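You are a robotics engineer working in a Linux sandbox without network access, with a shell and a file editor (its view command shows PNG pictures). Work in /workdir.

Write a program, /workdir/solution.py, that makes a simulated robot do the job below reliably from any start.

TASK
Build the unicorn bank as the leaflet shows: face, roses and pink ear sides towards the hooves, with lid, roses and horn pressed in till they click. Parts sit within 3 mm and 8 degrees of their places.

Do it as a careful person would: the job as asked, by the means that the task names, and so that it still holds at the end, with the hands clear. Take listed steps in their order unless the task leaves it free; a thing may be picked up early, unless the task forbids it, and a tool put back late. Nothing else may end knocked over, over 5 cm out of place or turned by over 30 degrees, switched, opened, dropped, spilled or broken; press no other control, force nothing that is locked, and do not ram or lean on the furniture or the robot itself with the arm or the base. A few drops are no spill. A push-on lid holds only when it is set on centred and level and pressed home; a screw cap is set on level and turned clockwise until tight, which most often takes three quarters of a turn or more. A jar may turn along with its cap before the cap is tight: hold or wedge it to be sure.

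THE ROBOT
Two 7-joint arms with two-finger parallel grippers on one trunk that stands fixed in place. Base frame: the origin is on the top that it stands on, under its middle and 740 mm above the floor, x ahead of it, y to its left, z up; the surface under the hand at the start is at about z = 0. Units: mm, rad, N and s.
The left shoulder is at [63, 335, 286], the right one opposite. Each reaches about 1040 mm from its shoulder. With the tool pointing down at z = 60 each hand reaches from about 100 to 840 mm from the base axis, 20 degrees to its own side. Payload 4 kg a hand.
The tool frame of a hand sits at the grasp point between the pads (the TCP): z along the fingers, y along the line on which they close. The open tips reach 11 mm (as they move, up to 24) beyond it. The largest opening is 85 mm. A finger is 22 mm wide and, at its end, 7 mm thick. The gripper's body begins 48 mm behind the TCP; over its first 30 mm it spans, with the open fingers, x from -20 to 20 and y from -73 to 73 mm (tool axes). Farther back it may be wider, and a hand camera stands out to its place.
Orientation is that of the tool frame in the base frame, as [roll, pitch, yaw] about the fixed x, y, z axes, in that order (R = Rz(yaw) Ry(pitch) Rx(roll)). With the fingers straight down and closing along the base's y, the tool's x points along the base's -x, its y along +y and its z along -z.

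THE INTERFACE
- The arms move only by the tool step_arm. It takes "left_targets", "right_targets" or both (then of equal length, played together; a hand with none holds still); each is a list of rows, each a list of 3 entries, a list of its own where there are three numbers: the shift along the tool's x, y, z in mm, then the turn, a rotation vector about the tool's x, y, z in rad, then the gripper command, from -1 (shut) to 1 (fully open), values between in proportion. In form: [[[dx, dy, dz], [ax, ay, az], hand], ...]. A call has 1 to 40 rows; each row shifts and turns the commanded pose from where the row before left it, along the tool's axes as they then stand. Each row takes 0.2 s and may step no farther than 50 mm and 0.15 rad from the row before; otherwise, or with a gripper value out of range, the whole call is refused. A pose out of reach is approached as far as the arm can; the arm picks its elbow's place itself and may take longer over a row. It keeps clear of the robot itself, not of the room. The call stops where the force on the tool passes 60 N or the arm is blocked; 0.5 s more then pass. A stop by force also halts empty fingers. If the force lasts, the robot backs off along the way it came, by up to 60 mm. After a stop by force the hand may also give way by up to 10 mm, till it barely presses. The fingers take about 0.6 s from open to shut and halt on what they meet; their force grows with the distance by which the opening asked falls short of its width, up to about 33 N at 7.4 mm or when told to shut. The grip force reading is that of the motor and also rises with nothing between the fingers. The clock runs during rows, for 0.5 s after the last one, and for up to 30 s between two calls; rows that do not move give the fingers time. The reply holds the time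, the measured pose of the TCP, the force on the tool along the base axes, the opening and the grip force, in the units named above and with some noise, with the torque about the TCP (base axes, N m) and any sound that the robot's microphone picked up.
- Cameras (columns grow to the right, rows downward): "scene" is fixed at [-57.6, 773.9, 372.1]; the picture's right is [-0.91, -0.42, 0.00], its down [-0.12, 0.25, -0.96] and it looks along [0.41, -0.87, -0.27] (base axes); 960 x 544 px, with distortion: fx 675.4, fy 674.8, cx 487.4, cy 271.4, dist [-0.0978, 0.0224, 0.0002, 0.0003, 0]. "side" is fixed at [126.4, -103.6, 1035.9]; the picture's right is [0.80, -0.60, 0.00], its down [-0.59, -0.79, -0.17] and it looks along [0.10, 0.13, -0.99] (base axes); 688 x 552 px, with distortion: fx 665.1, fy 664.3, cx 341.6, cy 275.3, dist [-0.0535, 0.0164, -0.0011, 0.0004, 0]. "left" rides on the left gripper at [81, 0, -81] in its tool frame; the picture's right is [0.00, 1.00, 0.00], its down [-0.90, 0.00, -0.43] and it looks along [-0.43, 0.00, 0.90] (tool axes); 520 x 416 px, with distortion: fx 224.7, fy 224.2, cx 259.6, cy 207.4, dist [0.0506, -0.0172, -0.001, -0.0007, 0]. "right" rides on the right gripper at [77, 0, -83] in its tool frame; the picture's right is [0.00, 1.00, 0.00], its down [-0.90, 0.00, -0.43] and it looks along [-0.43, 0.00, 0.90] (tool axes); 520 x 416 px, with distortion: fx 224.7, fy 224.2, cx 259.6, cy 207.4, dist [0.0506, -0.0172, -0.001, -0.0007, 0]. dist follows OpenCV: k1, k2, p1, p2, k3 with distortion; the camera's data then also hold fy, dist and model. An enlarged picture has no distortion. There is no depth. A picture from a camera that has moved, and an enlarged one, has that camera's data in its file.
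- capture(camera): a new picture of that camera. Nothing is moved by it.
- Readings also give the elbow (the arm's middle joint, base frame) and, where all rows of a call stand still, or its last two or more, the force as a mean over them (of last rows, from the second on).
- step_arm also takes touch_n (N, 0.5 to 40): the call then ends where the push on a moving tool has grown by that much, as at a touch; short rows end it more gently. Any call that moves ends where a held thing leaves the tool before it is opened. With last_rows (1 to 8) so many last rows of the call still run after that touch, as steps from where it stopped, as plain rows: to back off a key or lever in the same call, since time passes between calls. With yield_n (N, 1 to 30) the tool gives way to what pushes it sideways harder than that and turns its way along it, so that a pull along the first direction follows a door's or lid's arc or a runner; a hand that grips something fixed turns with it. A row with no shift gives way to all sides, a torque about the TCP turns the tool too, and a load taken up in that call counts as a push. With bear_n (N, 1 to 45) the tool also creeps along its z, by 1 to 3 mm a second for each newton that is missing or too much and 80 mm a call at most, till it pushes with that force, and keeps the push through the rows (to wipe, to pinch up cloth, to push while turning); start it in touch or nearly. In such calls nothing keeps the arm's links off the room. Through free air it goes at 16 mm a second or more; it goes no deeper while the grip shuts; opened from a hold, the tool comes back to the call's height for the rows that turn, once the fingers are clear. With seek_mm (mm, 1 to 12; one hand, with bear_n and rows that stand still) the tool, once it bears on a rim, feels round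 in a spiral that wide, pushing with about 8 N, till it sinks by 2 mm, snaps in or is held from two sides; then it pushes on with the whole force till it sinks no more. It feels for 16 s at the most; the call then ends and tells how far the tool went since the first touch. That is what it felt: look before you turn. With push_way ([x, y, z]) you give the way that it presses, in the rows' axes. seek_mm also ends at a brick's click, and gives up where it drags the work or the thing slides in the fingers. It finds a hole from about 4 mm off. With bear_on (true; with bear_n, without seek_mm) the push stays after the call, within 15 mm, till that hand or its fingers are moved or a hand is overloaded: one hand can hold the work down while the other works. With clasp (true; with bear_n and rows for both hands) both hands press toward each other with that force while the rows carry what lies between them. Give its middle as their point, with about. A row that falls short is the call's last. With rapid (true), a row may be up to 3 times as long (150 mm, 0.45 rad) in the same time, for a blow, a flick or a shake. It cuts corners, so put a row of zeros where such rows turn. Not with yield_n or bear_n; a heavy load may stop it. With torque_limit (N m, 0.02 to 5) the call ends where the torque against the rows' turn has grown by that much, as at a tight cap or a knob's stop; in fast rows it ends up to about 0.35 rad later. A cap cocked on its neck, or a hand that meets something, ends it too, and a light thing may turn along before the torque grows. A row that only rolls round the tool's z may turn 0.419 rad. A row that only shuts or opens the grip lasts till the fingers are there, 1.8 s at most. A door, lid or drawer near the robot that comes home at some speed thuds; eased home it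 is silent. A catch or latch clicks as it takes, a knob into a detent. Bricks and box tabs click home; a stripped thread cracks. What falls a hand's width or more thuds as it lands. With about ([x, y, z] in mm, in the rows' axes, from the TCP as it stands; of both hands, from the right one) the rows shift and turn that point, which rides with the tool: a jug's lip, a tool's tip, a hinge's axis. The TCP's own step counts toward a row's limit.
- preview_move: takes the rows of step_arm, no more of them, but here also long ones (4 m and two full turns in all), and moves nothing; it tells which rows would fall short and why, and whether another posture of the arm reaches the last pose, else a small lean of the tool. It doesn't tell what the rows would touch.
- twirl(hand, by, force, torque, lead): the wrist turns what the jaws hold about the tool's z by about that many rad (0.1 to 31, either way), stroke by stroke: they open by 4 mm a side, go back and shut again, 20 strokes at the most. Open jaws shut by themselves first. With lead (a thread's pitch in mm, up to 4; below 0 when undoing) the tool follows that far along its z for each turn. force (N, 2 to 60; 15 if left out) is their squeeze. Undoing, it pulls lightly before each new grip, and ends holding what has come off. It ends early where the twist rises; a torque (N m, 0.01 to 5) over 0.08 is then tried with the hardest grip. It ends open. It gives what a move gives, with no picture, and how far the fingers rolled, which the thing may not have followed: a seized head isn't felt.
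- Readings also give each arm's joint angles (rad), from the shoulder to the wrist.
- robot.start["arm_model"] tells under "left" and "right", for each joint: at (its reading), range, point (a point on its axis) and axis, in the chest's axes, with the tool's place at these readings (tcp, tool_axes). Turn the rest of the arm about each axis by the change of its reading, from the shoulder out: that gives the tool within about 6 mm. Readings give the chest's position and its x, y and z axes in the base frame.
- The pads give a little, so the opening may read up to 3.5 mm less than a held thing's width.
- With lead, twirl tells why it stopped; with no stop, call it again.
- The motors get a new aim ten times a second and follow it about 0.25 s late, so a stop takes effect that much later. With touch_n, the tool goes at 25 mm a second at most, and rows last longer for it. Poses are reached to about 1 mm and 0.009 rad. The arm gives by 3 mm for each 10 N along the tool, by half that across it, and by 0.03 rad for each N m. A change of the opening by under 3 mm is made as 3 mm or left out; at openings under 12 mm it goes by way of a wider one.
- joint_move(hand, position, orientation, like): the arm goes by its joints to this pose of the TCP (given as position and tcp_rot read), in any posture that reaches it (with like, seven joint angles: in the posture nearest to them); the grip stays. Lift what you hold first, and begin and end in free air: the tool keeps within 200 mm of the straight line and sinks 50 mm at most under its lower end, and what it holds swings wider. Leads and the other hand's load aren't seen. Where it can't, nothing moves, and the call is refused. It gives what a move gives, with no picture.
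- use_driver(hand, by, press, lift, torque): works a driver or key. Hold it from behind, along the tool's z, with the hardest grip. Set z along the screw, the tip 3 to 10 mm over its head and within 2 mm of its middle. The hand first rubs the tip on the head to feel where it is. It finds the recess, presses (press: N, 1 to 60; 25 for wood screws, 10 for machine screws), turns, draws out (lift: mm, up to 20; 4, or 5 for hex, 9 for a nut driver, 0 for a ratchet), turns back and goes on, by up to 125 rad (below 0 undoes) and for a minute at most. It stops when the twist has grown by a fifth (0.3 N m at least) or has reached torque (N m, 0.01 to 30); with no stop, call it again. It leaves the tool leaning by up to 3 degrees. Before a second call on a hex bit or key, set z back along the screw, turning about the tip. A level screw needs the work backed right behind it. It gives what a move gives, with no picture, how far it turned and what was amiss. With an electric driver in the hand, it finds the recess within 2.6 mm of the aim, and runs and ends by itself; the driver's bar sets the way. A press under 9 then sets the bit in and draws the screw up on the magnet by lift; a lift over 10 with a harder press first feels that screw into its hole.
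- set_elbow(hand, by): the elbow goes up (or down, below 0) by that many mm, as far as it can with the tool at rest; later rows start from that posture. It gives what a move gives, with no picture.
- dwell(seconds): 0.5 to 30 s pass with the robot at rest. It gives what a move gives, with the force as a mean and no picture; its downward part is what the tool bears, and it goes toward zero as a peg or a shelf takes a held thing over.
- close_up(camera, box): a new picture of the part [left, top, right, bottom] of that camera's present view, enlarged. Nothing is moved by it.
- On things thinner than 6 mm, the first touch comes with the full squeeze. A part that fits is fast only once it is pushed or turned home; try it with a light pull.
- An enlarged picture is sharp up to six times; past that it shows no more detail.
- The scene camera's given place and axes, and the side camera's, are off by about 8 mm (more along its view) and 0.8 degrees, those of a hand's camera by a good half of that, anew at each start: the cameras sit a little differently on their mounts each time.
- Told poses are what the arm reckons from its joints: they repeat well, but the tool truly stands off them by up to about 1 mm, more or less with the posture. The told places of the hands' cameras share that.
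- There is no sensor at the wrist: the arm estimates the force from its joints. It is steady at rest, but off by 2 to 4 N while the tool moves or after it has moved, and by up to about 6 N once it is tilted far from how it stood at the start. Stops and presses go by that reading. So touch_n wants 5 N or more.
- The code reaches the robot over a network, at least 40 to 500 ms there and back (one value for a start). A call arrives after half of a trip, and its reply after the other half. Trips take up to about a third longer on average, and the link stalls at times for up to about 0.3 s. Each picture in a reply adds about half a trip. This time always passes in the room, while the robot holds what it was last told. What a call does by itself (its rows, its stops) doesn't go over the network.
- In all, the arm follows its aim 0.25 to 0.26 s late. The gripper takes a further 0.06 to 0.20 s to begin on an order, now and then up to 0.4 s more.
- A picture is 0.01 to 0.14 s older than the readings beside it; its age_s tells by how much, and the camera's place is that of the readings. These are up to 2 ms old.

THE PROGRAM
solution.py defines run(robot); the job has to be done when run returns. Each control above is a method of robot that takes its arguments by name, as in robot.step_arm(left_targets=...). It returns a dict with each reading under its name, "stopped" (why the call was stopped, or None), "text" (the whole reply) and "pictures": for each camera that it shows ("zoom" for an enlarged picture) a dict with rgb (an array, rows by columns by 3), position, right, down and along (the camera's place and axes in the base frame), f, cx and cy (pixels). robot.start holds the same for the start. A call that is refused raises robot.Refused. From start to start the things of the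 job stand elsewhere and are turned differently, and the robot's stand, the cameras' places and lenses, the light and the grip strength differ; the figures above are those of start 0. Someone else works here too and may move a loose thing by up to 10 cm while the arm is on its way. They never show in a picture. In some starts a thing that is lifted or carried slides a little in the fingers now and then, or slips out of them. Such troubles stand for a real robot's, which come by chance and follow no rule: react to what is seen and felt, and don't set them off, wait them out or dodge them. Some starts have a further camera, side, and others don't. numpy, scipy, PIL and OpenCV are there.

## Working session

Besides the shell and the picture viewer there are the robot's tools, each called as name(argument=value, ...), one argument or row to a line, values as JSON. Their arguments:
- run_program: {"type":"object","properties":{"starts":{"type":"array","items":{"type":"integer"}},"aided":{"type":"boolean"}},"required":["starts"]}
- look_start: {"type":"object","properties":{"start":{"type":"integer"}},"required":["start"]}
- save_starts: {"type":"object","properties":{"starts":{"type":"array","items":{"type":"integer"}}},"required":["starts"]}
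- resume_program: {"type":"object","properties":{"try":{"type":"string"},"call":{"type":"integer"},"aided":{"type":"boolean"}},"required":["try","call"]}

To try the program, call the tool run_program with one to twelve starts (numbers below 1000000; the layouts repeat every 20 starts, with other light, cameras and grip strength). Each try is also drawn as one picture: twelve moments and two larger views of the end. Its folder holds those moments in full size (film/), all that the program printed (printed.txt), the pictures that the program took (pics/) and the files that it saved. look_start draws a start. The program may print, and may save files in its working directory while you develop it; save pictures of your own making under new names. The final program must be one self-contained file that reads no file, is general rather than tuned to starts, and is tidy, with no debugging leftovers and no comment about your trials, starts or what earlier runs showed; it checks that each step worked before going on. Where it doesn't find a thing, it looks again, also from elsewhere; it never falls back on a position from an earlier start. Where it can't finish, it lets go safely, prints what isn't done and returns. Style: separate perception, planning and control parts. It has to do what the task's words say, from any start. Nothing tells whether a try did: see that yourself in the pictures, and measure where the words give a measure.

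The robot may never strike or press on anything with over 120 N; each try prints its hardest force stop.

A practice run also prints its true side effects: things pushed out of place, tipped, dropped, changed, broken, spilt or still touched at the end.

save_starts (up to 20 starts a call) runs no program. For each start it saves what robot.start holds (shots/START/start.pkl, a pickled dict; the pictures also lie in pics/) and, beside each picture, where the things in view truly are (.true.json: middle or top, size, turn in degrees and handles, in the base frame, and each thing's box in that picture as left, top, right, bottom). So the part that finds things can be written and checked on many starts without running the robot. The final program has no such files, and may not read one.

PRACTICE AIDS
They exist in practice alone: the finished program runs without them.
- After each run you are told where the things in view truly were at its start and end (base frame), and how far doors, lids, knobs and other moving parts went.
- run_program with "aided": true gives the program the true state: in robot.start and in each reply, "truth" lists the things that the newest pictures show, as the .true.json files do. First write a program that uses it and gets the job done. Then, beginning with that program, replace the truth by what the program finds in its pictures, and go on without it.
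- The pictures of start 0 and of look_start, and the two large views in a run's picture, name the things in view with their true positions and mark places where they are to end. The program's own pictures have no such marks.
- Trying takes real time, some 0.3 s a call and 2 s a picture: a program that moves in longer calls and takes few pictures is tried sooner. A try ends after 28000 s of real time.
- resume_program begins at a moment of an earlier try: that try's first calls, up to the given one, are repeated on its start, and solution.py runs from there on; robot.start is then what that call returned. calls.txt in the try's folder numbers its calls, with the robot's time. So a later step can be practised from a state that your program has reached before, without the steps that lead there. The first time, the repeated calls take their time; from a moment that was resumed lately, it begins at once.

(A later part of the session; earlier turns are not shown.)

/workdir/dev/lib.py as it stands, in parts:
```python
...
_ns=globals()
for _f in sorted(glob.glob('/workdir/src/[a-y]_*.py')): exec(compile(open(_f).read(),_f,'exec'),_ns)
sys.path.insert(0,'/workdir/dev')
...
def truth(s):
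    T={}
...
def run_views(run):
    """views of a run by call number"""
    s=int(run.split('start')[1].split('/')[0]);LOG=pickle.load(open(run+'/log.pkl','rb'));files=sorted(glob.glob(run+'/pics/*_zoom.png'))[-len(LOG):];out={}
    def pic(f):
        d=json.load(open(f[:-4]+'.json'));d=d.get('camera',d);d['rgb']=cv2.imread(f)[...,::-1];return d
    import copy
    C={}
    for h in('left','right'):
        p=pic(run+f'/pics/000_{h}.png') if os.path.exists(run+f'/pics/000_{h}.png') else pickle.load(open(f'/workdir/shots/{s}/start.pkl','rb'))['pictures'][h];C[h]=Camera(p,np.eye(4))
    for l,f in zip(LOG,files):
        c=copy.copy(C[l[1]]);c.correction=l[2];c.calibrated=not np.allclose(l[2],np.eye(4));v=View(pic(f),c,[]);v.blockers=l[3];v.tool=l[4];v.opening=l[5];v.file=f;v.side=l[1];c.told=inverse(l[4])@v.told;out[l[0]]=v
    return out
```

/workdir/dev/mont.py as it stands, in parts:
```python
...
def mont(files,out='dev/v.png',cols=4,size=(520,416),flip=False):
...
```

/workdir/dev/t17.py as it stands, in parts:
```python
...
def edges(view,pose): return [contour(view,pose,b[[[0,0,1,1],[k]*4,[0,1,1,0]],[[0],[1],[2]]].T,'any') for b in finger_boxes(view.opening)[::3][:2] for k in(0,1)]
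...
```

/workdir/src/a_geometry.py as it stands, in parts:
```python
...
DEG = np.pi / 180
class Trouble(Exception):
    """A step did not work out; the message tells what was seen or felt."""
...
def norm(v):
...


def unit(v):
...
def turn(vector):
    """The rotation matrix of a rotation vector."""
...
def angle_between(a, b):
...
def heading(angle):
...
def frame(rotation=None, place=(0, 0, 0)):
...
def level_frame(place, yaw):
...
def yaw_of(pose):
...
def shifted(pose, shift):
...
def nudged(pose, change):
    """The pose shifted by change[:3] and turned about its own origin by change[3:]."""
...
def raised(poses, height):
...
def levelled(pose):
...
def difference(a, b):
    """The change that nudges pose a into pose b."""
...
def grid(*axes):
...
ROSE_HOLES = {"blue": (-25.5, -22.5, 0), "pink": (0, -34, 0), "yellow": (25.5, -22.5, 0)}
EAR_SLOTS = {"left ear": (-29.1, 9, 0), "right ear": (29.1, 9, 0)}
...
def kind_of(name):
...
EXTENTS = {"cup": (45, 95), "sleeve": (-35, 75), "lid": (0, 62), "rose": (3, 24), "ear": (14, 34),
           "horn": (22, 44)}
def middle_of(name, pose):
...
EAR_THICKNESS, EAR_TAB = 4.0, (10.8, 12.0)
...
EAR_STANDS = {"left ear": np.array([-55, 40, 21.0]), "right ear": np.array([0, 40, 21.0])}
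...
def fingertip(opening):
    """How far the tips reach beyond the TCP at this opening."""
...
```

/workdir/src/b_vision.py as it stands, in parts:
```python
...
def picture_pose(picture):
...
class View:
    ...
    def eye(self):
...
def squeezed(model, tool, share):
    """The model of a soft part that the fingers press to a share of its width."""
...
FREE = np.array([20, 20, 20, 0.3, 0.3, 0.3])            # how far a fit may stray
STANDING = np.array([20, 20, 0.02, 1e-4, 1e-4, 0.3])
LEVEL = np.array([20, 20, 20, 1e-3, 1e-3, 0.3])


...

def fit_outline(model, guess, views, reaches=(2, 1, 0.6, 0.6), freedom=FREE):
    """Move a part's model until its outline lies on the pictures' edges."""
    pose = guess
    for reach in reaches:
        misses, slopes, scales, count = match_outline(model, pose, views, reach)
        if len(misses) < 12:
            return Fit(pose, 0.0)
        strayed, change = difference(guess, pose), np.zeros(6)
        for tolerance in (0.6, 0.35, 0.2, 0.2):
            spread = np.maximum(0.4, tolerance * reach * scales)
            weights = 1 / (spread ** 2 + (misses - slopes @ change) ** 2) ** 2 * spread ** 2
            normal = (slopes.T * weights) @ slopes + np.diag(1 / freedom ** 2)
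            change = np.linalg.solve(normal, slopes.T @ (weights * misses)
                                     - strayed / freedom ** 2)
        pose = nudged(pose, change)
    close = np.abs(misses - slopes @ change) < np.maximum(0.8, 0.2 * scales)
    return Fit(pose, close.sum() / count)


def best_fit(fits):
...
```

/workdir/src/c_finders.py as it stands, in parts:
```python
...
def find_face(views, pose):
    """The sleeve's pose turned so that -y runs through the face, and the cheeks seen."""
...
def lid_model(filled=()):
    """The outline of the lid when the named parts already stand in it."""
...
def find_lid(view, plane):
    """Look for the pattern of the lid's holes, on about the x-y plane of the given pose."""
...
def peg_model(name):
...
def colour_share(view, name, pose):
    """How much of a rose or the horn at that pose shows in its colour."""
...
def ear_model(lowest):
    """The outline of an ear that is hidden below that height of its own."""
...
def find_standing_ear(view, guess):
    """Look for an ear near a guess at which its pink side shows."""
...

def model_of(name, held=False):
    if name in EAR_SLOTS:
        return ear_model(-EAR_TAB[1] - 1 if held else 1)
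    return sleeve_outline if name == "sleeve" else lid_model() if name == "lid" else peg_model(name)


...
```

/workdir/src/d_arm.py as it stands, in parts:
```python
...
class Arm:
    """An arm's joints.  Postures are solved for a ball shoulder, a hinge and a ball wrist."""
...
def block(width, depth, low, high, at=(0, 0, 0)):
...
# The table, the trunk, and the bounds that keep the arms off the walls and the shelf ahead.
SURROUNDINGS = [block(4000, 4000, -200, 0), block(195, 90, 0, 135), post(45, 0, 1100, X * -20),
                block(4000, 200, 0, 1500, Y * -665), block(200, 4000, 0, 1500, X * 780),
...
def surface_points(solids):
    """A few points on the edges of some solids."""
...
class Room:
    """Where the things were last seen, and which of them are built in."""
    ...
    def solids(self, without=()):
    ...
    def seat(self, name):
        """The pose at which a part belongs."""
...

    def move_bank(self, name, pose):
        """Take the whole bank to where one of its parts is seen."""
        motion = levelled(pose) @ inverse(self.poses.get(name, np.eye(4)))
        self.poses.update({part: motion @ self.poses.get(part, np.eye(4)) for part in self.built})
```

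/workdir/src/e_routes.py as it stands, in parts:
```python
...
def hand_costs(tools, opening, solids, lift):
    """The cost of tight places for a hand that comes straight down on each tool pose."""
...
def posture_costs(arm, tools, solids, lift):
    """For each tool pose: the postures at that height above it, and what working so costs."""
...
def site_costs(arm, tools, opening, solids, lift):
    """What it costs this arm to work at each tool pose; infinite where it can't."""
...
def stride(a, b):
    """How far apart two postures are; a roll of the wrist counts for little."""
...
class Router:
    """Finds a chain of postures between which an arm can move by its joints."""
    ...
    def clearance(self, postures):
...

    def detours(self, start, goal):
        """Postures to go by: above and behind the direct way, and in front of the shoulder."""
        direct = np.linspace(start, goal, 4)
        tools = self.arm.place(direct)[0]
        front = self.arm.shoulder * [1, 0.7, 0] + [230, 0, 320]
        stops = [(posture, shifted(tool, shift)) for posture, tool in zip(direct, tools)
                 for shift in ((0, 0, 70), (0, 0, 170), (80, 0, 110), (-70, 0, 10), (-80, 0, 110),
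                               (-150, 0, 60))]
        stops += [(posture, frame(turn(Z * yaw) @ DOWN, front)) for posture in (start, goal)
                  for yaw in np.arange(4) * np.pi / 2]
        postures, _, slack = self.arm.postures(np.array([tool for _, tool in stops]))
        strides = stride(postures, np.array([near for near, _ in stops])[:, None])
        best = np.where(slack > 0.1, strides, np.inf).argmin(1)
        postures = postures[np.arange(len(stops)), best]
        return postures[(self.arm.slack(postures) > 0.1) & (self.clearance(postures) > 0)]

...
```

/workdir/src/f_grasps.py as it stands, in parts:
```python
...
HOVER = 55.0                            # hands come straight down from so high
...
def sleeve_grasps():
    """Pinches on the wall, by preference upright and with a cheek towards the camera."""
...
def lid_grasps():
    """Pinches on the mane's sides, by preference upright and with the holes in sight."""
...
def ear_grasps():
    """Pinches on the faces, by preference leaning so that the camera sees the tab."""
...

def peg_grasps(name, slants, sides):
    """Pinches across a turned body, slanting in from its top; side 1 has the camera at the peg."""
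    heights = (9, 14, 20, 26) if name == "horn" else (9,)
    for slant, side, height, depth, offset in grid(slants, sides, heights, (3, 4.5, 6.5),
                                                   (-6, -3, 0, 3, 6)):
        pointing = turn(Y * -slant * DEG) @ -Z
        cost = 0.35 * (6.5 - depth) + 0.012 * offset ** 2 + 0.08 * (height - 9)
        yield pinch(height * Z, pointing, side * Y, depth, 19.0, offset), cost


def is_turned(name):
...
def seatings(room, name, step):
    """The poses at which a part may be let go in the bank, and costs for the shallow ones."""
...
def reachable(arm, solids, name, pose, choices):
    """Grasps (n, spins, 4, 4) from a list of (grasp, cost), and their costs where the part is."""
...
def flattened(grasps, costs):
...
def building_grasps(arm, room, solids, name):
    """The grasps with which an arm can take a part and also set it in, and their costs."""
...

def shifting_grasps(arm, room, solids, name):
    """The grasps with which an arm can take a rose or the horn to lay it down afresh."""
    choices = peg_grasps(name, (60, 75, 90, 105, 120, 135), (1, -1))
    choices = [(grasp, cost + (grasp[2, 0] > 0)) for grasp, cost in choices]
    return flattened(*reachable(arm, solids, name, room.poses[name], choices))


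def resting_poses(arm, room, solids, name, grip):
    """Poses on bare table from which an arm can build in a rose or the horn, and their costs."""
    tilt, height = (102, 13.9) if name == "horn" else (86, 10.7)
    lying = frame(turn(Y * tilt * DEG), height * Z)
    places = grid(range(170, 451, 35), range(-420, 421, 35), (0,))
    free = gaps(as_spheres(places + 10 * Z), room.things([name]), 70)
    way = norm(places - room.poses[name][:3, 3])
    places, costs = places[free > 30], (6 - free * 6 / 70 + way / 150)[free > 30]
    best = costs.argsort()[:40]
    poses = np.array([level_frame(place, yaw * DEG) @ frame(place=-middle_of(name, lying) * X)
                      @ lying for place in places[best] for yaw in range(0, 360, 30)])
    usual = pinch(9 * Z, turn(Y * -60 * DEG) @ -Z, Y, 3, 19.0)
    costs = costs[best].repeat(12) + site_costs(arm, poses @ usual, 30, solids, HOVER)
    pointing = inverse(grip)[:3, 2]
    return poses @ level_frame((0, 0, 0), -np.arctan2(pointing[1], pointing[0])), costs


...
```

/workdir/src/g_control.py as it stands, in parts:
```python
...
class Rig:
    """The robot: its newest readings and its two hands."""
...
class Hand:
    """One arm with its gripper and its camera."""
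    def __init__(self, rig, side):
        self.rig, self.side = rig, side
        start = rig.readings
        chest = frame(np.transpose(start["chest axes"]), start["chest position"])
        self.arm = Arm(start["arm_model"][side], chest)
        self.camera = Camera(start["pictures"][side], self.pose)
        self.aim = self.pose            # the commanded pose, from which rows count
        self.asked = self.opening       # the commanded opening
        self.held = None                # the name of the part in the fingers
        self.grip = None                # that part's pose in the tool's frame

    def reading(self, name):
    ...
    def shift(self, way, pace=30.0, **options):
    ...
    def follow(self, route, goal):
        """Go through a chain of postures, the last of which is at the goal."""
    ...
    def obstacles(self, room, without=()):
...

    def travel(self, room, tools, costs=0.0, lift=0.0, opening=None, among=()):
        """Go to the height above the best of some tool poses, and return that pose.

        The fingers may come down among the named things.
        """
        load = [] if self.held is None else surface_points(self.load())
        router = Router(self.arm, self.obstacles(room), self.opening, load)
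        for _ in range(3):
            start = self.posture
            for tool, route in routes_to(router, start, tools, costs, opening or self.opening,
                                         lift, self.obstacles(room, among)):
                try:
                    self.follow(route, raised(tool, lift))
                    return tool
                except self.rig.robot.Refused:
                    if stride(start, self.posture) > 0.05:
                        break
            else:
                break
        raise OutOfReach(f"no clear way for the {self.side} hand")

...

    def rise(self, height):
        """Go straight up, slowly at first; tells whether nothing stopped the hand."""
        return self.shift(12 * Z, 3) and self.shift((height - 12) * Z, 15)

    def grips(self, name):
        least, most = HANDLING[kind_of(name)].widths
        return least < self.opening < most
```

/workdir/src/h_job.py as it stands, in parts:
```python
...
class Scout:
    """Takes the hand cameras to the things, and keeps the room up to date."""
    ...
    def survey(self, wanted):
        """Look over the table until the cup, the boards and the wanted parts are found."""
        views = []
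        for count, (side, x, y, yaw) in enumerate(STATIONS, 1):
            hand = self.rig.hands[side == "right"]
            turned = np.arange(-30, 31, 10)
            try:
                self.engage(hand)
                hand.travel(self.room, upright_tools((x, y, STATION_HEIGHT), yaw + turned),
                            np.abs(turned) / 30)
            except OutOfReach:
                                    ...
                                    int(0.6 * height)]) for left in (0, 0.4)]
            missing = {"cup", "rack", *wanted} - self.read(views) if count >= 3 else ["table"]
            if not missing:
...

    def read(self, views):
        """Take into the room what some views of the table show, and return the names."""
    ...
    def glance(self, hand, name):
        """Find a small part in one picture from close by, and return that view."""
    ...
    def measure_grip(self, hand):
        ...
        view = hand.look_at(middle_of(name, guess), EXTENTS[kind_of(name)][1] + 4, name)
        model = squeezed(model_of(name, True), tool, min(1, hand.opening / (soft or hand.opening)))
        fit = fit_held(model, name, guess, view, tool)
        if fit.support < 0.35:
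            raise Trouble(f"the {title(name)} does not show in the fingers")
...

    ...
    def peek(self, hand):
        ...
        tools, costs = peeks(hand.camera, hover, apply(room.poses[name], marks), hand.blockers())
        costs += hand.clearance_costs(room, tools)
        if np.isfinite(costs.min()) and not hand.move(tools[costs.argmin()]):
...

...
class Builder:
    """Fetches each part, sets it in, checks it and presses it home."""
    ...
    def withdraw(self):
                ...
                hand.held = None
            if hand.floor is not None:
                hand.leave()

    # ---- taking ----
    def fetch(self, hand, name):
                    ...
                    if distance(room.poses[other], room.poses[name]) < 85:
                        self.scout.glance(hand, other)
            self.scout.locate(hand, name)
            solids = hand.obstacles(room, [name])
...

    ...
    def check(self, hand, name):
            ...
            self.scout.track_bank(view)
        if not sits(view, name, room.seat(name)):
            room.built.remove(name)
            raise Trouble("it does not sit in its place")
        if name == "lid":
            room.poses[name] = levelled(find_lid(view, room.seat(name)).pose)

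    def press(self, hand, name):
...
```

```bash
cd /workdir && cat > dev/ed.py <<'E'
def sub(f,a,b):
    f='/workdir/src/'+{'a':'a_geometry','b':'b_vision','c':'c_finders','d':'d_arm','e':'e_routes','f':'f_grasps','g':'g_control','h':'h_job'}[f]+'.py'
    s=open(f).read();assert s.count(a)==1,(f,s.count(a),a);open(f,'w').write(s.replace(a,b))
def between(f,a,b,new):
    f='/workdir/src/'+{'a':'a_geometry','b':'b_vision','c':'c_finders','d':'d_arm','e':'e_routes','f':'f_grasps','g':'g_control','h':'h_job'}[f]+'.py'
    s=open(f).read();assert s.count(a)==1,(f,s.count(a),a);i=s.index(a);j=s.index(b,i+1) if b else len(s);open(f,'w').write(s[:i]+new+s[j:])
E
python3 - <<'E'
import sys;sys.path.insert(0,'dev')
from ed import *
sub('b','''LEVEL = np.array([20, 20, 20, 1e-3, 1e-3, 0.3])
''','''SLIDING = np.array([3, 3, 0.02, 1e-4, 1e-4, 0.01])
LEVEL = np.array([20, 20, 20, 1e-3, 1e-3, 0.3])
''')
sub('b','''freedom=FREE):
    """Move a part's model until its outline lies on the pictures' edges."""
    pose = guess
''','''freedom=FREE, axes=np.eye(3)):
    """Move a part's model until its outline lies on the pictures' edges.

    Edges are sought within each reach in turn; the freedom counts along the given axes.
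    """
    pose, basis = guess, np.kron(np.eye(2), axes)
    stiffness = basis @ np.diag(1 / freedom ** 2) @ basis.T
''')
sub('b','''            normal = (slopes.T * weights) @ slopes + np.diag(1 / freedom ** 2)
            change = np.linalg.solve(normal, slopes.T @ (weights * misses)
                                     - strayed / freedom ** 2)
''','''            change = np.linalg.solve((slopes.T * weights) @ slopes + stiffness,
                                     slopes.T @ (weights * misses) - stiffness @ strayed)
''')
sub('c','''def model_of(name, held=False):
    if name in EAR_SLOTS:
        return ear_model(-EAR_TAB[1] - 1 if held else 1)
    return sleeve_outline if name == "sleeve" else lid_model() if name == "lid" else peg_model(name)
''','''# ---- parts in the fingers, and in their places -----------------------------------------

def model_of(name, held=False):
    if name in EAR_SLOTS:
        return ear_model(-EAR_TAB[1] - 1 if held else 1)
    return sleeve_outline if name == "sleeve" else lid_model() if name == "lid" else peg_model(name)


def fit_held(view, name, guess, tool, share):
    """Fit a part that the fingers press to a share of its width, and that may have slid."""
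    model = squeezed(model_of(name, True), tool, share)
    if name in EAR_SLOTS:               # seen edge-on, it only shows how far it hangs down
        freedom = np.array([0.005, 1, 5, 1e-4, 1e-4, 1e-4])
        return best_fit(fit_outline(model, shifted(guess, -drop * guess[:3, 2]), [view],
                                    (1.5, 1, 0.6), freedom, guess[:3, :3]) for drop in range(0, 9, 2))
    reaches = (3, 2, 1.5, 1, 0.6, 0.6)
    fit = fit_outline(model, guess, [view], reaches)
    if fit.support < 0.75:
        pads = tool @ frame(place=15 * Z)
        slides = grid((-4, 0, 4), (0,), (-4, 0, 4), (0,), (-0.2, 0, 0.2), (0,))
        fit = best_fit([fit] + [
            fit_outline(model, pads @ nudged(np.eye(4), slide) @ inverse(pads) @ guess, [view], reaches)
            for slide in slides])
    if name == "sleeve":
        faced, cheeks = find_face([view], fit.pose)
        if cheeks == 2 or cheeks == 1 and abs(yaw_of(inverse(fit.pose) @ faced)) < 20 * DEG:
            return fit._replace(pose=faced)
    return fit


def seen_in_seat(view, name, seat):
    """The pose at which a part shows in its seat, or None if it doesn't sit there."""
    if kind_of(name) in ("rose", "horn"):
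        return seat if colour_share(view, name, seat) > 0.7 else None
    if name == "sleeve":
        fit = fit_outline(rim_outline, seat, [view], (3, 2, 1, 0.6), LEVEL)
    else:
        fit = find_lid(view, seat) if name == "lid" else find_standing_ear(view, seat)
    error = difference(seat, fit.pose)
    sits = fit.support > 0.4 and norm(error[:3]) < 2.8 and norm(error[3:]) < 7 * DEG
    return fit.pose if sits else None
''')
between('d','    def move_bank',None,'''    def move_bank(self, name, pose):
        """Take the whole bank to where one of its parts is seen."""
        motion = levelled(pose) @ inverse(self.poses.setdefault(name, pose))
        self.poses.update({part: motion @ self.poses[part] for part in self.built})
''')
sub('e','''    def detours(self, start, goal):''','''    def aside_costs(self, start, tools):
        """What it costs to go straight from a posture to each of some tool poses close by."""
        postures, costs = posture_costs(self.arm, tools, self.solids, 0)
        strides = stride(postures, start)
        costs = np.where(strides < 1.0, 0.5 * costs + strides, np.inf)
        clear = self.clearance(postures[np.arange(len(tools)), costs.argmin(1)])
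        return np.where(clear > min(self.clearance(start[None])[0], 0) - 1, costs.min(1), np.inf)

    def detours(self, start, goal):''')
sub('g','''        self.held = None                # the name''','''        self.hover = None               # the height from which the hand has come down
        self.held = None                # the name''')
sub('g','''    def travel(self, room''','''    def router(self, room):
        load = [] if self.held is None else surface_points(self.load())
        return Router(self.arm, self.obstacles(room), self.opening, load)

    def travel(self, room''')
sub('g','''        load = [] if self.held is None else surface_points(self.load())
        router = Router(self.arm, self.obstacles(room), self.opening, load)
        for''','''        router = self.router(room)
        for''')
sub('g','''                    self.follow(route, raised(tool, lift))
''','''                    self.follow(route, raised(tool, lift))
                    self.hover = self.aim[2, 3]
''')
between('g','    def rise(self','    def grips','''    def leave(self):
        """Go straight back up to where the hand came down from, slowly at first."""
        for most, pace in ((12, 3), (100, 15), (100, 15)):
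            if self.hover is not None and self.hover - self.aim[2, 3] > 3:
                self.shift(min(most, self.hover - self.aim[2, 3]) * Z, pace)
        self.hover = None

''')
sub('g','''        router = self.router(room)
        for''','''        router, self.hover = self.router(room), None
        for''')
sub('f','''def peg_grasps(name, slants, sides):
    """Pinches across a turned body, slanting in from its top; side 1 has the camera at the peg."""
    heights = (9, 14, 20, 26) if name == "horn" else (9,)
''','''def peg_grasps(slants, sides, heights):
    """Pinches across a turned body, slanting in from its top; side 1 has the camera at the peg."""
''')
sub('f','0.08 * (height - 9)','0.08 * abs(height - 9)')
sub('f','''    choices = peg_grasps(name, (45, 60, 72), (1,)) if is_turned(name) else \\
        {"sleeve": sleeve_grasps, "lid": lid_grasps, "ear": ear_grasps}[kind_of(name)]()
''','''    choices = {"sleeve": sleeve_grasps(), "lid": lid_grasps(), "ear": ear_grasps(),
               "rose": peg_grasps((45, 60, 72), (1,), (9,)),
               "horn": peg_grasps((45, 60), (1,), (9, 14, 20, 26))}[kind_of(name)]
''')
between('f','def shifting_grasps','    places = grid(range(170','''def lying_pose(name):
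    """A rose or the horn as it lies on the table, a little above it, with its x pointing down."""
    tilt, height = (102, 13.9) if name == "horn" else (86, 10.7)
    return frame(turn(Y * tilt * DEG), (-EXTENTS[kind_of(name)][0], 0, height))


def shifting_grasps(arm, room, solids, name):
    """The grasps with which an arm can take a rose or the horn to lay it down afresh."""
    shapes, costs = map(np.array, zip(*peg_grasps((60, 75, 90, 105, 120, 135), (1, -1), (4, 9))))
    costs += hand_costs(lying_pose(name) @ shapes, 26, [TABLE], HOVER) + (shapes[:, 2, 0] > 0)
    return flattened(*reachable(arm, solids, name, room.poses[name], zip(shapes, costs)))


def resting_poses(arm, room, solids, name, grip):
    """Poses on bare table from which an arm can build in a rose or the horn, and their costs."""
''')
sub('f','''level_frame(place, yaw * DEG) @ frame(place=-middle_of(name, lying) * X)
                      @ lying for place in places[best] for yaw in range(0, 360, 30)])''','''level_frame(place, yaw * DEG) @ lying_pose(name)
                      for place in places[best] for yaw in range(0, 360, 30)])''')
sub('d','''SURROUNDINGS = [block(4000, 4000, -200, 0), block(195''','''TABLE = block(4000, 4000, -200, 0)
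SURROUNDINGS = [TABLE, block(195''')
sub('h','''        model = squeezed(model_of(name, True), tool, min(1, hand.opening / (soft or hand.opening)))
        fit = fit_held(model, name, guess, view, tool)
''','''        fit = fit_held(view, name, guess, tool, min(1, hand.opening / (soft or hand.opening)))
''')
sub('h','hand.clearance_costs(room, tools)','hand.router(room).aside_costs(hand.posture, tools)')
sub('h','''            if hand.floor is not None:
                hand.leave()
''','''            hand.leave()
''')
sub('h','''        if not sits(view, name, room.seat(name)):
            room.built.remove(name)
            raise Trouble("it does not sit in its place")
        if name == "lid":
            room.poses[name] = levelled(find_lid(view, room.seat(name)).pose)
''','''        pose = seen_in_seat(view, name, room.seat(name))
        if pose is None:
            room.built.remove(name)
            raise Trouble("it does not sit in its place")
        room.poses[name] = levelled(pose)
''')
sub('h','''                        self.scout.glance(hand, other)
''','''                        with contextlib.suppress(Trouble):
                            self.scout.glance(hand, other)
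''')
sub('h','{"cup", "rack", *wanted}','{"cup", "rack", "leaflet", *wanted}')
sub('a','import copy','import contextlib\nimport copy')
E
cat > dev/h1.py <<'E'
import pickle,time,traceback,functools
np.set_printoptions(precision=2,suppress=True,linewidth=170)
def pp(T): return f'{T[:3,3].round(1)} yaw {np.degrees(yaw_of(T)):.1f} tilt {np.degrees(angle_between(T[:3,2],Z)):.1f}'
LOG=[];N=[0];B=[None];T0=time.time();OUT=open('trace.txt','w')
def say(*a): print(f'{N[0]:4d}',*a,file=OUT,flush=True)
_print=print
def print(*a,**k):
    _print(*a,**k)
    if 'file' not in k: say('!!',*a)
_call=Rig.call
def call(self,control,**k):
    try: r=_call(self,control,**k)
    except self.robot.Refused as e: say('   refused',control,str(e)[:60]);raise
    N[0]+=1
    extra=[l[:150] for l in r['text'].split('\n') if not l.startswith(('time','left_','right_','chest','stops so','left joints','right joints','truth'))]
    if control!='close_up' and extra: say('   #',control,[e.replace('the force on the tool changed by as much as was asked','TOUCH')[:(40 if 'as much as' in e else 150)] for e in extra])
    return r
Rig.call=call
_pic=Hand.picture
def pic(self,box,of=None):
    v=_pic(self,box,of);LOG.append((N[0],self.side,self.camera.correction,v.blockers,self.pose,self.opening));return v
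Hand.picture=pic
ROUTE=[None]
_rt=routes_to
def routes_to(*a):
    ROUTE[0]=(a[0].arm.__dict__,[tuple(s) for s in a[0].solids],a[0].spheres,a[1:6],[tuple(s) for s in a[6]])
    return _rt(*a)
def state():
    b=B[0];return dict(n=N[0],poses={k:v.copy() for k,v in b.room.poses.items()},built=list(b.room.built),clicked=set(b.clicked),done=set(b.done),fallen=set(b.scout.fallen),parked=[h.side for h in b.scout.parked],hands=[(h.camera.correction,h.camera.calibrated,h.aim,h.asked,h.held,h.grip,h.hover,h.posture) for h in b.rig.hands])
STATES=[]
def wrapm(cls,name,after=None,before=None):
    f=getattr(cls,name)
    @functools.wraps(f)
    def g(self,*a,**k):
        if before: before(self,*a,**k)
        try: r=f(self,*a,**k)
        except OutOfReach:
            if name=='travel': pickle.dump(ROUTE[0],open(f'route{N[0]}.pkl','wb'))
            raise
        if after: after(r,self,*a,**k)
        return r
    setattr(cls,name,g)
def mark(label): return lambda self,*a,**k:(STATES.append((label,state())),say(label,*[getattr(x,'side',x) for x in a if isinstance(x,(str,Hand))],f'[{time.time()-T0:.0f}s]'))
for m in('advance','pick','lay_down','set_in','check','press'): wrapm(Builder,m,before=mark(m))
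wrapm(Hand,'travel')
wrapm(Scout,'survey',before=mark('survey'))
wrapm(Scout,'read',after=lambda r,s,v:say('read',len(v),'; '.join(f'{k} {s.room.poses[k][:3,3].round().astype(int)}'+(f' {np.degrees(yaw_of(s.room.poses[k])):.0f}' if k in('cup','rack','lid') else '') for k in sorted(r))))
wrapm(Scout,'accept',before=lambda s,n,f,l:say(' fit',n,pp(f.pose),f.pose[:3,2] if is_turned(n) else '',round(f.support,2)))
_cf=Scout.confirm
def cf(s,h,n):
    p=s.room.poses[n];g=inverse(p)@raised(h.aim,-HOVER);say(' grasp',g[:3,3]+g[:3,2]*23,'point',g[:3,2],'cam',g[:3,0],'tilt',round(np.degrees(angle_between(h.aim[:3,2],-Z))))
    _cf(s,h,n);say(' confirm',difference(p,s.room.poses[n])[:3])
Scout.confirm=cf
_fh=fit_held
def fit_held(view,name,guess,tool,share):
    f=_fh(view,name,guess,tool,share);d=difference(inverse(tool)@guess,inverse(tool)@f.pose);say(' held',name,d[:3],np.degrees(d[3:]).round(1),'share',round(share,2),round(f.support,2));return f
_ss=seen_in_seat
def seen_in_seat(view,name,seat):
    p=_ss(view,name,seat);say(' seated',name,None if p is None else colour_share(view,name,seat) if is_turned(name) else (difference(seat,p)[:3],np.degrees(difference(seat,p)[3:])));return p
wrapm(Builder,'lower',after=lambda r,s,h,t,d:say(' lower',r,'depth',round(d,1),'off',difference(t,h.pose)[:3],'open',h.opening,h.force))
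wrapm(Hand,'leave',before=lambda h:h.hover is not None and h.hover-h.aim[2,3]>3 and say(' leave',h.side,'open',h.opening,h.reading('finger_force'),'tips',round(h.pose[2,3]+h.pose[2,2]*fingertip(h.opening),1),h.force))
for fn in('building_grasps','shifting_grasps'):
    def mk(f,fn):
        def g(*a):
            t=time.time();r=f(*a);say(' ',fn,len(r[1]),round(min(r[1],default=0),1),f'{time.time()-t:.1f}s');return r
        return g
    globals()[fn]=mk(globals()[fn],fn)
_init=Builder.__init__
RESUME=None
def init(self,robot):
    if RESUME:
        run_dir,n=RESUME;s=int(run_dir.split('start')[1]);now=dict(robot.start)
        class R: start=pickle.load(open(f'/workdir/runs/{run_dir}/start.pkl','rb'))
        _init(self,R);self.rig.robot=robot;self.rig.readings.update(now);pickle.dump(R.start,open('start.pkl','wb'))
        st=[x for _,x in pickle.load(open(f'/workdir/runs/{run_dir}/states.pkl','rb')) if x['n']==n][0];N[0]=n
        self.room.poses,self.room.built,self.clicked,self.done,self.scout.fallen=st['poses'],st['built'],st['clicked'],st['done'],st['fallen']
        self.scout.parked={h for h in self.rig.hands if h.side in st['parked']}
        for h,x in zip(self.rig.hands,st['hands']): h.camera.correction,h.camera.calibrated,h.aim,h.asked,h.held,h.grip,h.hover=x[:7]
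    else:
        _init(self,robot);pickle.dump({k:v for k,v in robot.start.items()},open('start.pkl','wb'))
    B[0]=self
Builder.__init__=init
_run=run
def run(robot):
    try: _run(robot)
    except Exception: print(traceback.format_exc()[-1200:])
    finally:
        STATES.append(('end',state()));pickle.dump(LOG,open('log.pkl','wb'));pickle.dump(STATES,open('states.pkl','wb'));say('end',f'[{time.time()-T0:.0f}s]')
E
cat > dev/t21.py <<'E'
from lib import *
import time
def room_of(s):
    room=Room();P=room.poses;T=truth(s);seen=set();ears=list(EAR_SLOTS);roses=list(ROSE_HOLES)
    for t in T:
        n,c,y=t['name'],np.array(t['centre'],float),t['yaw']*DEG
        if 'second' in n: P['rack']=level_frame(c*[1,1,0],y)
        elif 'first' in n: P['board']=level_frame(c*[1,1,0],y)
        elif 'cup' in n: P['cup']=level_frame(c*[1,1,0],y)@frame(place=(0,8,0))
        elif 'leaflet' in n: P['leaflet']=level_frame(c*[1,1,0],y)@frame(place=(0,-98,0))
        elif 'rose' in n or 'horn' in n:
            ax=heading(y)*np.sin(t['tilt']*DEG)+Z*np.cos(t['tilt']*DEG)
            P['horn' if 'horn' in n else roses.pop()]=(c,y,t['tilt']*DEG)
    for n in EAR_STANDS: P[n]=P['rack']@frame(place=EAR_STANDS[n])
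    return room
if __name__=='__main__':
    d=pickle.load(open('/workdir/shots/17/start.pkl','rb'));chest=frame(np.transpose(d['chest axes']),d['chest position'])
    arm=Arm(d['arm_model']['right'],chest)
    room=room_of(17);P=room.poses
    for k in('blue','pink','yellow','horn'): P.pop(k)
    for n in('sleeve','lid','blue','pink','yellow','left ear','right ear'): P[n]=room.seat(n);room.built.append(n)
    P['horn']=level_frame((330,-280,-1),3.0)@lying_pose('horn')
    t=time.time();G,c=building_grasps(arm,room,room.solids(['horn']),'horn');print(len(G),time.time()-t)
    for i in c.argsort()[:8]: print(G[i,:3,3]+23*G[i,:3,2],G[i,:3,2],c[i])
    t=time.time();G,c=shifting_grasps(arm,room,room.solids(['horn']),'horn');print(len(G),time.time()-t)
    for i in c.argsort()[:3]: print(G[i,:3,3]+23*G[i,:3,2],G[i,:3,2],c[i])
    t=time.time();p,c2=resting_poses(arm,room,room.solids(['horn']),'horn',inverse(G[c.argmin()]));print(np.isfinite(c2).sum(),pp(p[c2.argmin()]),time.time()-t)
    P['blue']=frame(turn(X*np.pi),(330,-350,16))
    t=time.time();G,c=shifting_grasps(arm,room,room.solids(['blue']),'blue');print(len(G),time.time()-t)
    for i in c.argsort()[:3]: print(G[i,:3,3]+23*G[i,:3,2],G[i,:3,2],G[i,:3,0],c[i])
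E
python3 dev/t21.py
```

```text
0 0.7266638278961182
466 4.391973972320557
[ 3.826  0.    14.673] [0.866 0.    0.5  ] 2.4791044617478026
[ 5.94   0.    10.592] [0.966 0.    0.259] 2.5624218371029546
[ 5.326  0.    12.075] [0.866 0.    0.5  ] 2.625893982608942
215 [ 345.  -302.    13.9] yaw 90.0 tilt 102.0 0.4410407543182373
66 2.5138614177703857
[-0.477  2.244  5.325] [-0.18   0.847  0.5  ] [-0.104  0.489 -0.866] 4.482615879710948
[0.    2.295 5.325] [0.    0.866 0.5  ] [ 0.     0.5   -0.866] 4.530273973528966
[-0.933  2.096  5.325] [-0.352  0.791  0.5  ] [-0.203  0.457 -0.866] 4.5677091662508555
```

```bash
cd /workdir && cat > dev/t22.py <<'E'
from t21 import *
d=pickle.load(open('/workdir/shots/17/start.pkl','rb'));chest=frame(np.transpose(d['chest axes']),d['chest position'])
arm=Arm(d['arm_model']['right'],chest)
room=room_of(17);P=room.poses
for k in('blue','pink','yellow','horn'): P.pop(k)
for n in('sleeve','lid','blue','pink','yellow','left ear','right ear'): P[n]=room.seat(n);room.built.append(n)
P['horn']=level_frame((330,-280,-1),-1.6)@lying_pose('horn')
t=time.time();G,c=building_grasps(arm,room,room.solids(['horn']),'horn');print(len(G),time.time()-t)
for i in c.argsort()[:30]: 
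    if abs((P['horn']@G[i])[2,1])<.01: print(G[i,:3,3]+23.3*G[i,:3,2],G[i,:3,2],c[i])
poses,dc=seatings(room,'horn',20)
for g,cc in peg_grasps((30,45,60),(1,),(9,14,20,26)):
    T=poses@g;h=hand_costs(T,24,room.solids(['horn']),60)
    if np.isfinite(h.min()) and h.min()<2: print(g[:3,3]+23.3*g[:3,2],g[:3,2],round(cc,2),h.reshape(3,-1).min(1),np.isfinite(h).reshape(3,-1).sum(1),site_costs(arm,T,24,room.solids(['horn']),60).min().round(1),hand_costs((P['horn']@g)[None],30,[TABLE],55))
E
python3 dev/t22.py | head -90
```

```text
8 2.973435163497925
[-0.446  0.    19.329] [ 0.866  0.    -0.5  ] 7.916665690009424
[ 0.853  0.    18.579] [ 0.866  0.    -0.5  ] 8.031024812102068
[ 1.054  0.    21.927] [ 0.866  0.    -0.5  ] 8.080003282527183
[ 2.353  0.    15.177] [ 0.866  0.    -0.5  ] 8.471322027166671
[-0.446  0.    13.329] [ 0.866  0.    -0.5  ] 8.652918880639405
[ 1.054  0.    15.927] [ 0.866  0.    -0.5  ] 9.10872235711905
[ 2.585  0.    17.579] [ 0.866  0.    -0.5  ] 9.352721344396947
[ 0.853  0.    12.579] [ 0.866  0.    -0.5  ] 9.360381756802813
[-1.123  0.    15.946] [ 0.5    0.    -0.866] 2.21 [  inf 2.508 1.195] [0 2 2] 1.7 [inf]
[ 1.475  0.    17.446] [ 0.5    0.    -0.866] 2.1 [2.508 1.199 1.177] [2 2 2] 1.7 [inf]
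[ 6.671  0.    20.446] [ 0.5    0.    -0.866] 2.54 [2.763 1.653 1.589] [2 2 2] 2.3 [inf]
[ 2.225  0.    16.147] [ 0.5    0.    -0.866] 1.58 [  inf 2.131 1.561] [0 2 2] 2.1 [inf]
[-3.721  0.    20.446] [ 0.5    0.    -0.866] 3.02 [0.882 0.841 0.841] [2 2 4] 1.3 [inf]
[-1.123  0.    21.946] [ 0.5    0.    -0.866] 2.69 [0.872 0.872 0.872] [2 4 4] 1.4 [inf]
[ 1.475  0.    23.446] [ 0.5    0.    -0.866] 2.58 [1.014 1.014 0.863] [ 8  8 12] 1.5 [inf]
[ 4.073  0.    24.946] [ 0.5    0.    -0.866] 2.69 [1.235 1.193 0.965] [ 4  6 10] 1.6 [inf]
[ 6.671  0.    26.446] [ 0.5    0.    -0.866] 3.02 [0.884 0.838 0.813] [10 12 13] 1.4 [inf]
[-2.971  0.    19.147] [ 0.5    0.    -0.866] 2.49 [1.132 0.872 0.872] [2 2 2] 1.4 [inf]
[-0.373  0.    20.647] [ 0.5    0.    -0.866] 2.17 [0.868 0.868 0.868] [2 4 8] 1.4 [inf]
[ 2.225  0.    22.147] [ 0.5    0.    -0.866] 2.06 [1.213 1.213 1.091] [4 6 6] 1.7 [inf]
[ 4.823  0.    23.647] [ 0.5    0.    -0.866] 2.17 [1.927 1.192 1.151] [4 4 6] 1.8 [inf]
[ 7.421  0.    25.147] [ 0.5    0.    -0.866] 2.49 [1.09  0.84  0.773] [ 6 12 14] 1.5 [inf]
[-1.971  0.    17.415] [ 0.5    0.    -0.866] 1.79 [2.582 1.205 0.887] [2 2 2] 1.4 [inf]
[ 0.627  0.    18.915] [ 0.5    0.    -0.866] 1.47 [1.205 0.98  0.887] [2 4 8] 1.4 [inf]
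[ 3.225  0.    20.415] [ 0.5    0.    -0.866] 1.36 [2.104 1.803 1.803] [2 4 8] 2.3 [inf]
[ 5.823  0.    21.915] [ 0.5    0.    -0.866] 1.47 [2.455 2.454 1.269] [2 2 2] 2.0 [inf]
[ 8.421  0.    23.415] [ 0.5    0.    -0.866] 1.79 [2.268 1.156 0.867] [ 2  6 10] 1.5 [inf]
[ 2.086  0.    17.914] [ 0.707  0.    -0.707] 2.1 [1.209 1.209 1.068] [4 4 4] 1.6 [inf]
[ 4.207  0.    20.036] [ 0.707  0.    -0.707] 2.21 [1.448 1.019 1.019] [2 2 2] 1.6 [inf]
[ 6.328  0.    22.157] [ 0.707  0.    -0.707] 2.54 [2.349 2.349 1.66 ] [4 4 6] 2.2 [inf]
[ 1.025  0.    14.732] [ 0.707  0.    -0.707] 1.69 [  inf 1.999 1.523] [0 2 2] 2.1 [2.844]
[ 3.146  0.    16.854] [ 0.707  0.    -0.707] 1.58 [1.546 1.546 1.324] [2 2 2] 1.9 [inf]
[ 5.268  0.    18.975] [ 0.707  0.    -0.707] 1.69 [2.868 1.346 1.346] [2 2 4] 1.9 [inf]
[ 2.439  0.    13.318] [ 0.707  0.    -0.707] 0.99 [2.924 2.924 1.893] [2 2 4] 2.5 [inf]
[-2.157  0.    19.672] [ 0.707  0.    -0.707] 3.02 [2.44  1.232 0.896] [4 4 4] 1.5 [1.065]
[-0.036  0.    21.793] [ 0.707  0.    -0.707] 2.69 [1.041 0.886 0.886] [2 2 2] 1.5 [inf]
[ 2.086  0.    23.914] [ 0.707  0.    -0.707] 2.58 [0.848 0.847 0.846] [4 6 6] 1.4 [inf]
[ 4.207  0.    26.036] [ 0.707  0.    -0.707] 2.69 [1.019 0.978 0.957] [4 4 8] 1.5 [inf]
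[ 6.328  0.    28.157] [ 0.707  0.    -0.707] 3.02 [1.226 0.921 0.912] [ 8 10 10] 1.5 [inf]
[-1.096  0.    18.611] [ 0.707  0.    -0.707] 2.49 [  inf 1.948 1.096] [0 2 2] 1.7 [1.336]
[ 1.025  0.    20.732] [ 0.707  0.    -0.707] 2.17 [1.25  0.932 0.865] [2 2 2] 1.4 [inf]
[ 3.146  0.    22.854] [ 0.707  0.    -0.707] 2.06 [0.884 0.884 0.883] [4 6 8] 1.4 [inf]
[ 5.268  0.    24.975] [ 0.707  0.    -0.707] 2.17 [1.346 1.346 1.212] [4 4 4] 1.7 [inf]
[ 7.389  0.    27.096] [ 0.707  0.    -0.707] 2.49 [1.928 1.091 0.902] [ 8 10 14] 1.4 [inf]
[ 0.318  0.    17.197] [ 0.707  0.    -0.707] 1.79 [1.867 1.867 1.611] [2 2 2] 2.2 [2.396]
[ 2.439  0.    19.318] [ 0.707  0.    -0.707] 1.47 [1.187 1.038 0.864] [4 4 4] 1.4 [inf]
[ 4.561  0.    21.439] [ 0.707  0.    -0.707] 1.36 [1.1 1.1 1.1] [4 4 4] 1.7 [inf]
[ 6.682  0.    23.561] [ 0.707  0.    -0.707] 1.47 [  inf 1.765 1.765] [0 2 6] 2.3 [inf]
[ 8.803  0.    25.682] [ 0.707  0.    -0.707] 1.79 [2.307 1.83  1.07 ] [2 4 8] 1.6 [inf]
[ 4.054  0.    15.123] [ 0.866  0.    -0.5  ] 1.73 [  inf 1.809 1.38 ] [0 1 1] 2.2 [inf]
[ 5.554  0.    17.721] [ 0.866  0.    -0.5  ] 2.06 [  inf 1.453 0.995] [0 1 1] 1.8 [inf]
[ 6.853  0.    16.971] [ 0.866  0.    -0.5  ] 1.53 [  inf 2.188 1.406] [0 1 1] 2.2 [inf]
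[ 2.554  0.    18.525] [ 0.866  0.    -0.5  ] 2.1 [2.027 1.294 0.925] [1 1 1] 1.7 [inf]
[ 4.054  0.    21.123] [ 0.866  0.    -0.5  ] 2.21 [0.94  0.876 0.876] [1 1 1] 1.7 [inf]
[ 5.554  0.    23.721] [ 0.866  0.    -0.5  ] 2.54 [0.967 0.876 0.876] [1 1 1] 1.7 [inf]
[ 3.853  0.    17.775] [ 0.866  0.    -0.5  ] 1.58 [1.399 1.325 1.004] [1 1 1] 1.8 [inf]
[ 5.353  0.    20.373] [ 0.866  0.    -0.5  ] 1.69 [1.039 0.959 0.95 ] [1 1 1] 1.7 [inf]
[ 6.853  0.    22.971] [ 0.866  0.    -0.5  ] 2.01 [1.402 1.1   1.015] [1 1 1] 1.8 [inf]
[ 4.085  0.    14.177] [ 0.866  0.    -0.5  ] 0.99 [  inf   inf 1.401] [0 0 1] 2.2 [inf]
[ 5.585  0.    16.775] [ 0.866  0.    -0.5  ] 0.88 [  inf 2.58  1.205] [0 1 1] 2.0 [inf]
[ 7.085  0.    19.373] [ 0.866  0.    -0.5  ] 0.99 [1.544 1.544 1.544] [1 1 1] 2.3 [inf]
[ 8.585  0.    21.971] [ 0.866  0.    -0.5  ] 1.31 [  inf 1.867 1.788] [0 1 3] 2.6 [inf]
[-0.446  0.    19.329] [ 0.866  0.    -0.5  ] 3.02 [1.46  1.283 1.178] [3 3 3] 2.0 [0.973]
[ 1.054  0.    21.927] [ 0.866  0.    -0.5  ] 2.69 [0.987 0.881 0.868] [1 1 1] 1.7 [1.875]
[ 2.554  0.    24.525] [ 0.866  0.    -0.5  ] 2.58 [0.882 0.882 0.881] [1 1 3] 1.7 [inf]
[ 4.054  0.    27.123] [ 0.866  0.    -0.5  ] 2.69 [0.876 0.876 0.876] [3 5 5] 1.7 [inf]
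[ 5.554  0.    29.721] [ 0.866  0.    -0.5  ] 3.02 [0.876 0.876 0.841] [3 5 5] 1.5 [inf]
[ 0.853  0.    18.579] [ 0.866  0.    -0.5  ] 2.49 [3.169 1.31  1.026] [2 3 3] 1.9 [1.273]
[ 2.353  0.    21.177] [ 0.866  0.    -0.5  ] 2.17 [0.986 0.885 0.885] [1 1 1] 1.7 [inf]
[ 3.853  0.    23.775] [ 0.866  0.    -0.5  ] 2.06 [0.87 0.87 0.87] [1 1 1] 1.7 [inf]
[ 5.353  0.    26.373] [ 0.866  0.    -0.5  ] 2.17 [0.881 0.881 0.881] [1 3 3] 1.7 [inf]
[ 6.853  0.    28.971] [ 0.866  0.    -0.5  ] 2.49 [0.924 0.877 0.814] [3 3 5] 1.4 [inf]
[ 2.585  0.    17.579] [ 0.866  0.    -0.5  ] 1.79 [2.005 1.82  1.113] [1 1 1] 1.9 [3.08]
[ 4.085  0.    20.177] [ 0.866  0.    -0.5  ] 1.47 [1.095 0.877 0.877] [1 1 1] 1.7 [inf]
[ 5.585  0.    22.775] [ 0.866  0.    -0.5  ] 1.36 [1.001 0.933 0.876] [1 1 1] 1.7 [inf]
[ 7.085  0.    25.373] [ 0.866  0.    -0.5  ] 1.47 [1.065 1.065 1.011] [1 1 3] 1.8 [inf]
[ 8.585  0.    27.971] [ 0.866  0.    -0.5  ] 1.79 [1.541 1.032 0.826] [3 3 5] 1.5 [inf]
```

```bash
cd /workdir && cat > dev/t23.py <<'E'
from lib import *
d=pickle.load(open('/workdir/shots/0/start.pkl','rb'))
def ray(c,u):
    p=d['pictures'][c];K=np.array([[p['f'],0,p['cx']],[0,p['f'],p['cy']],[0,0,1]])
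    x=cv2.undistortPoints(np.array([[u]],float),K,np.array(p['dist']))[0,0];return np.array(p['position']),picture_pose(p)[:3,:3]@[x[0],x[1],1]
pl=[]
for c,us in(('scene',[(722,320),(835,5)]),('side',[(150,412),(3,463)])):
    (e,a),(_,b)=ray(c,us[0]),ray(c,us[1]);n=unit(np.cross(a,b));pl.append((n,n@e))
for z in(100,200,300,400,500):
    print(z,np.linalg.solve([pl[0][0],pl[1][0],Z],[pl[0][1],pl[1][1],z]))
ims=[]
for s in(0,3,7,12):
    dd=pickle.load(open(f'/workdir/shots/{s}/start.pkl','rb'));ims.append(dd['pictures']['scene']['rgb'][:,400:,::-1].copy())
mont(ims,cols=4,size=(480,466))
E
python3 dev/t23.py
```

```text
100 [  8.182  -6.926 100.   ]
200 [-15.725  -5.857 200.   ]
300 [-39.632  -4.787 300.   ]
400 [-63.54   -3.717 400.   ]
500 [-87.447  -2.647 500.   ]
```

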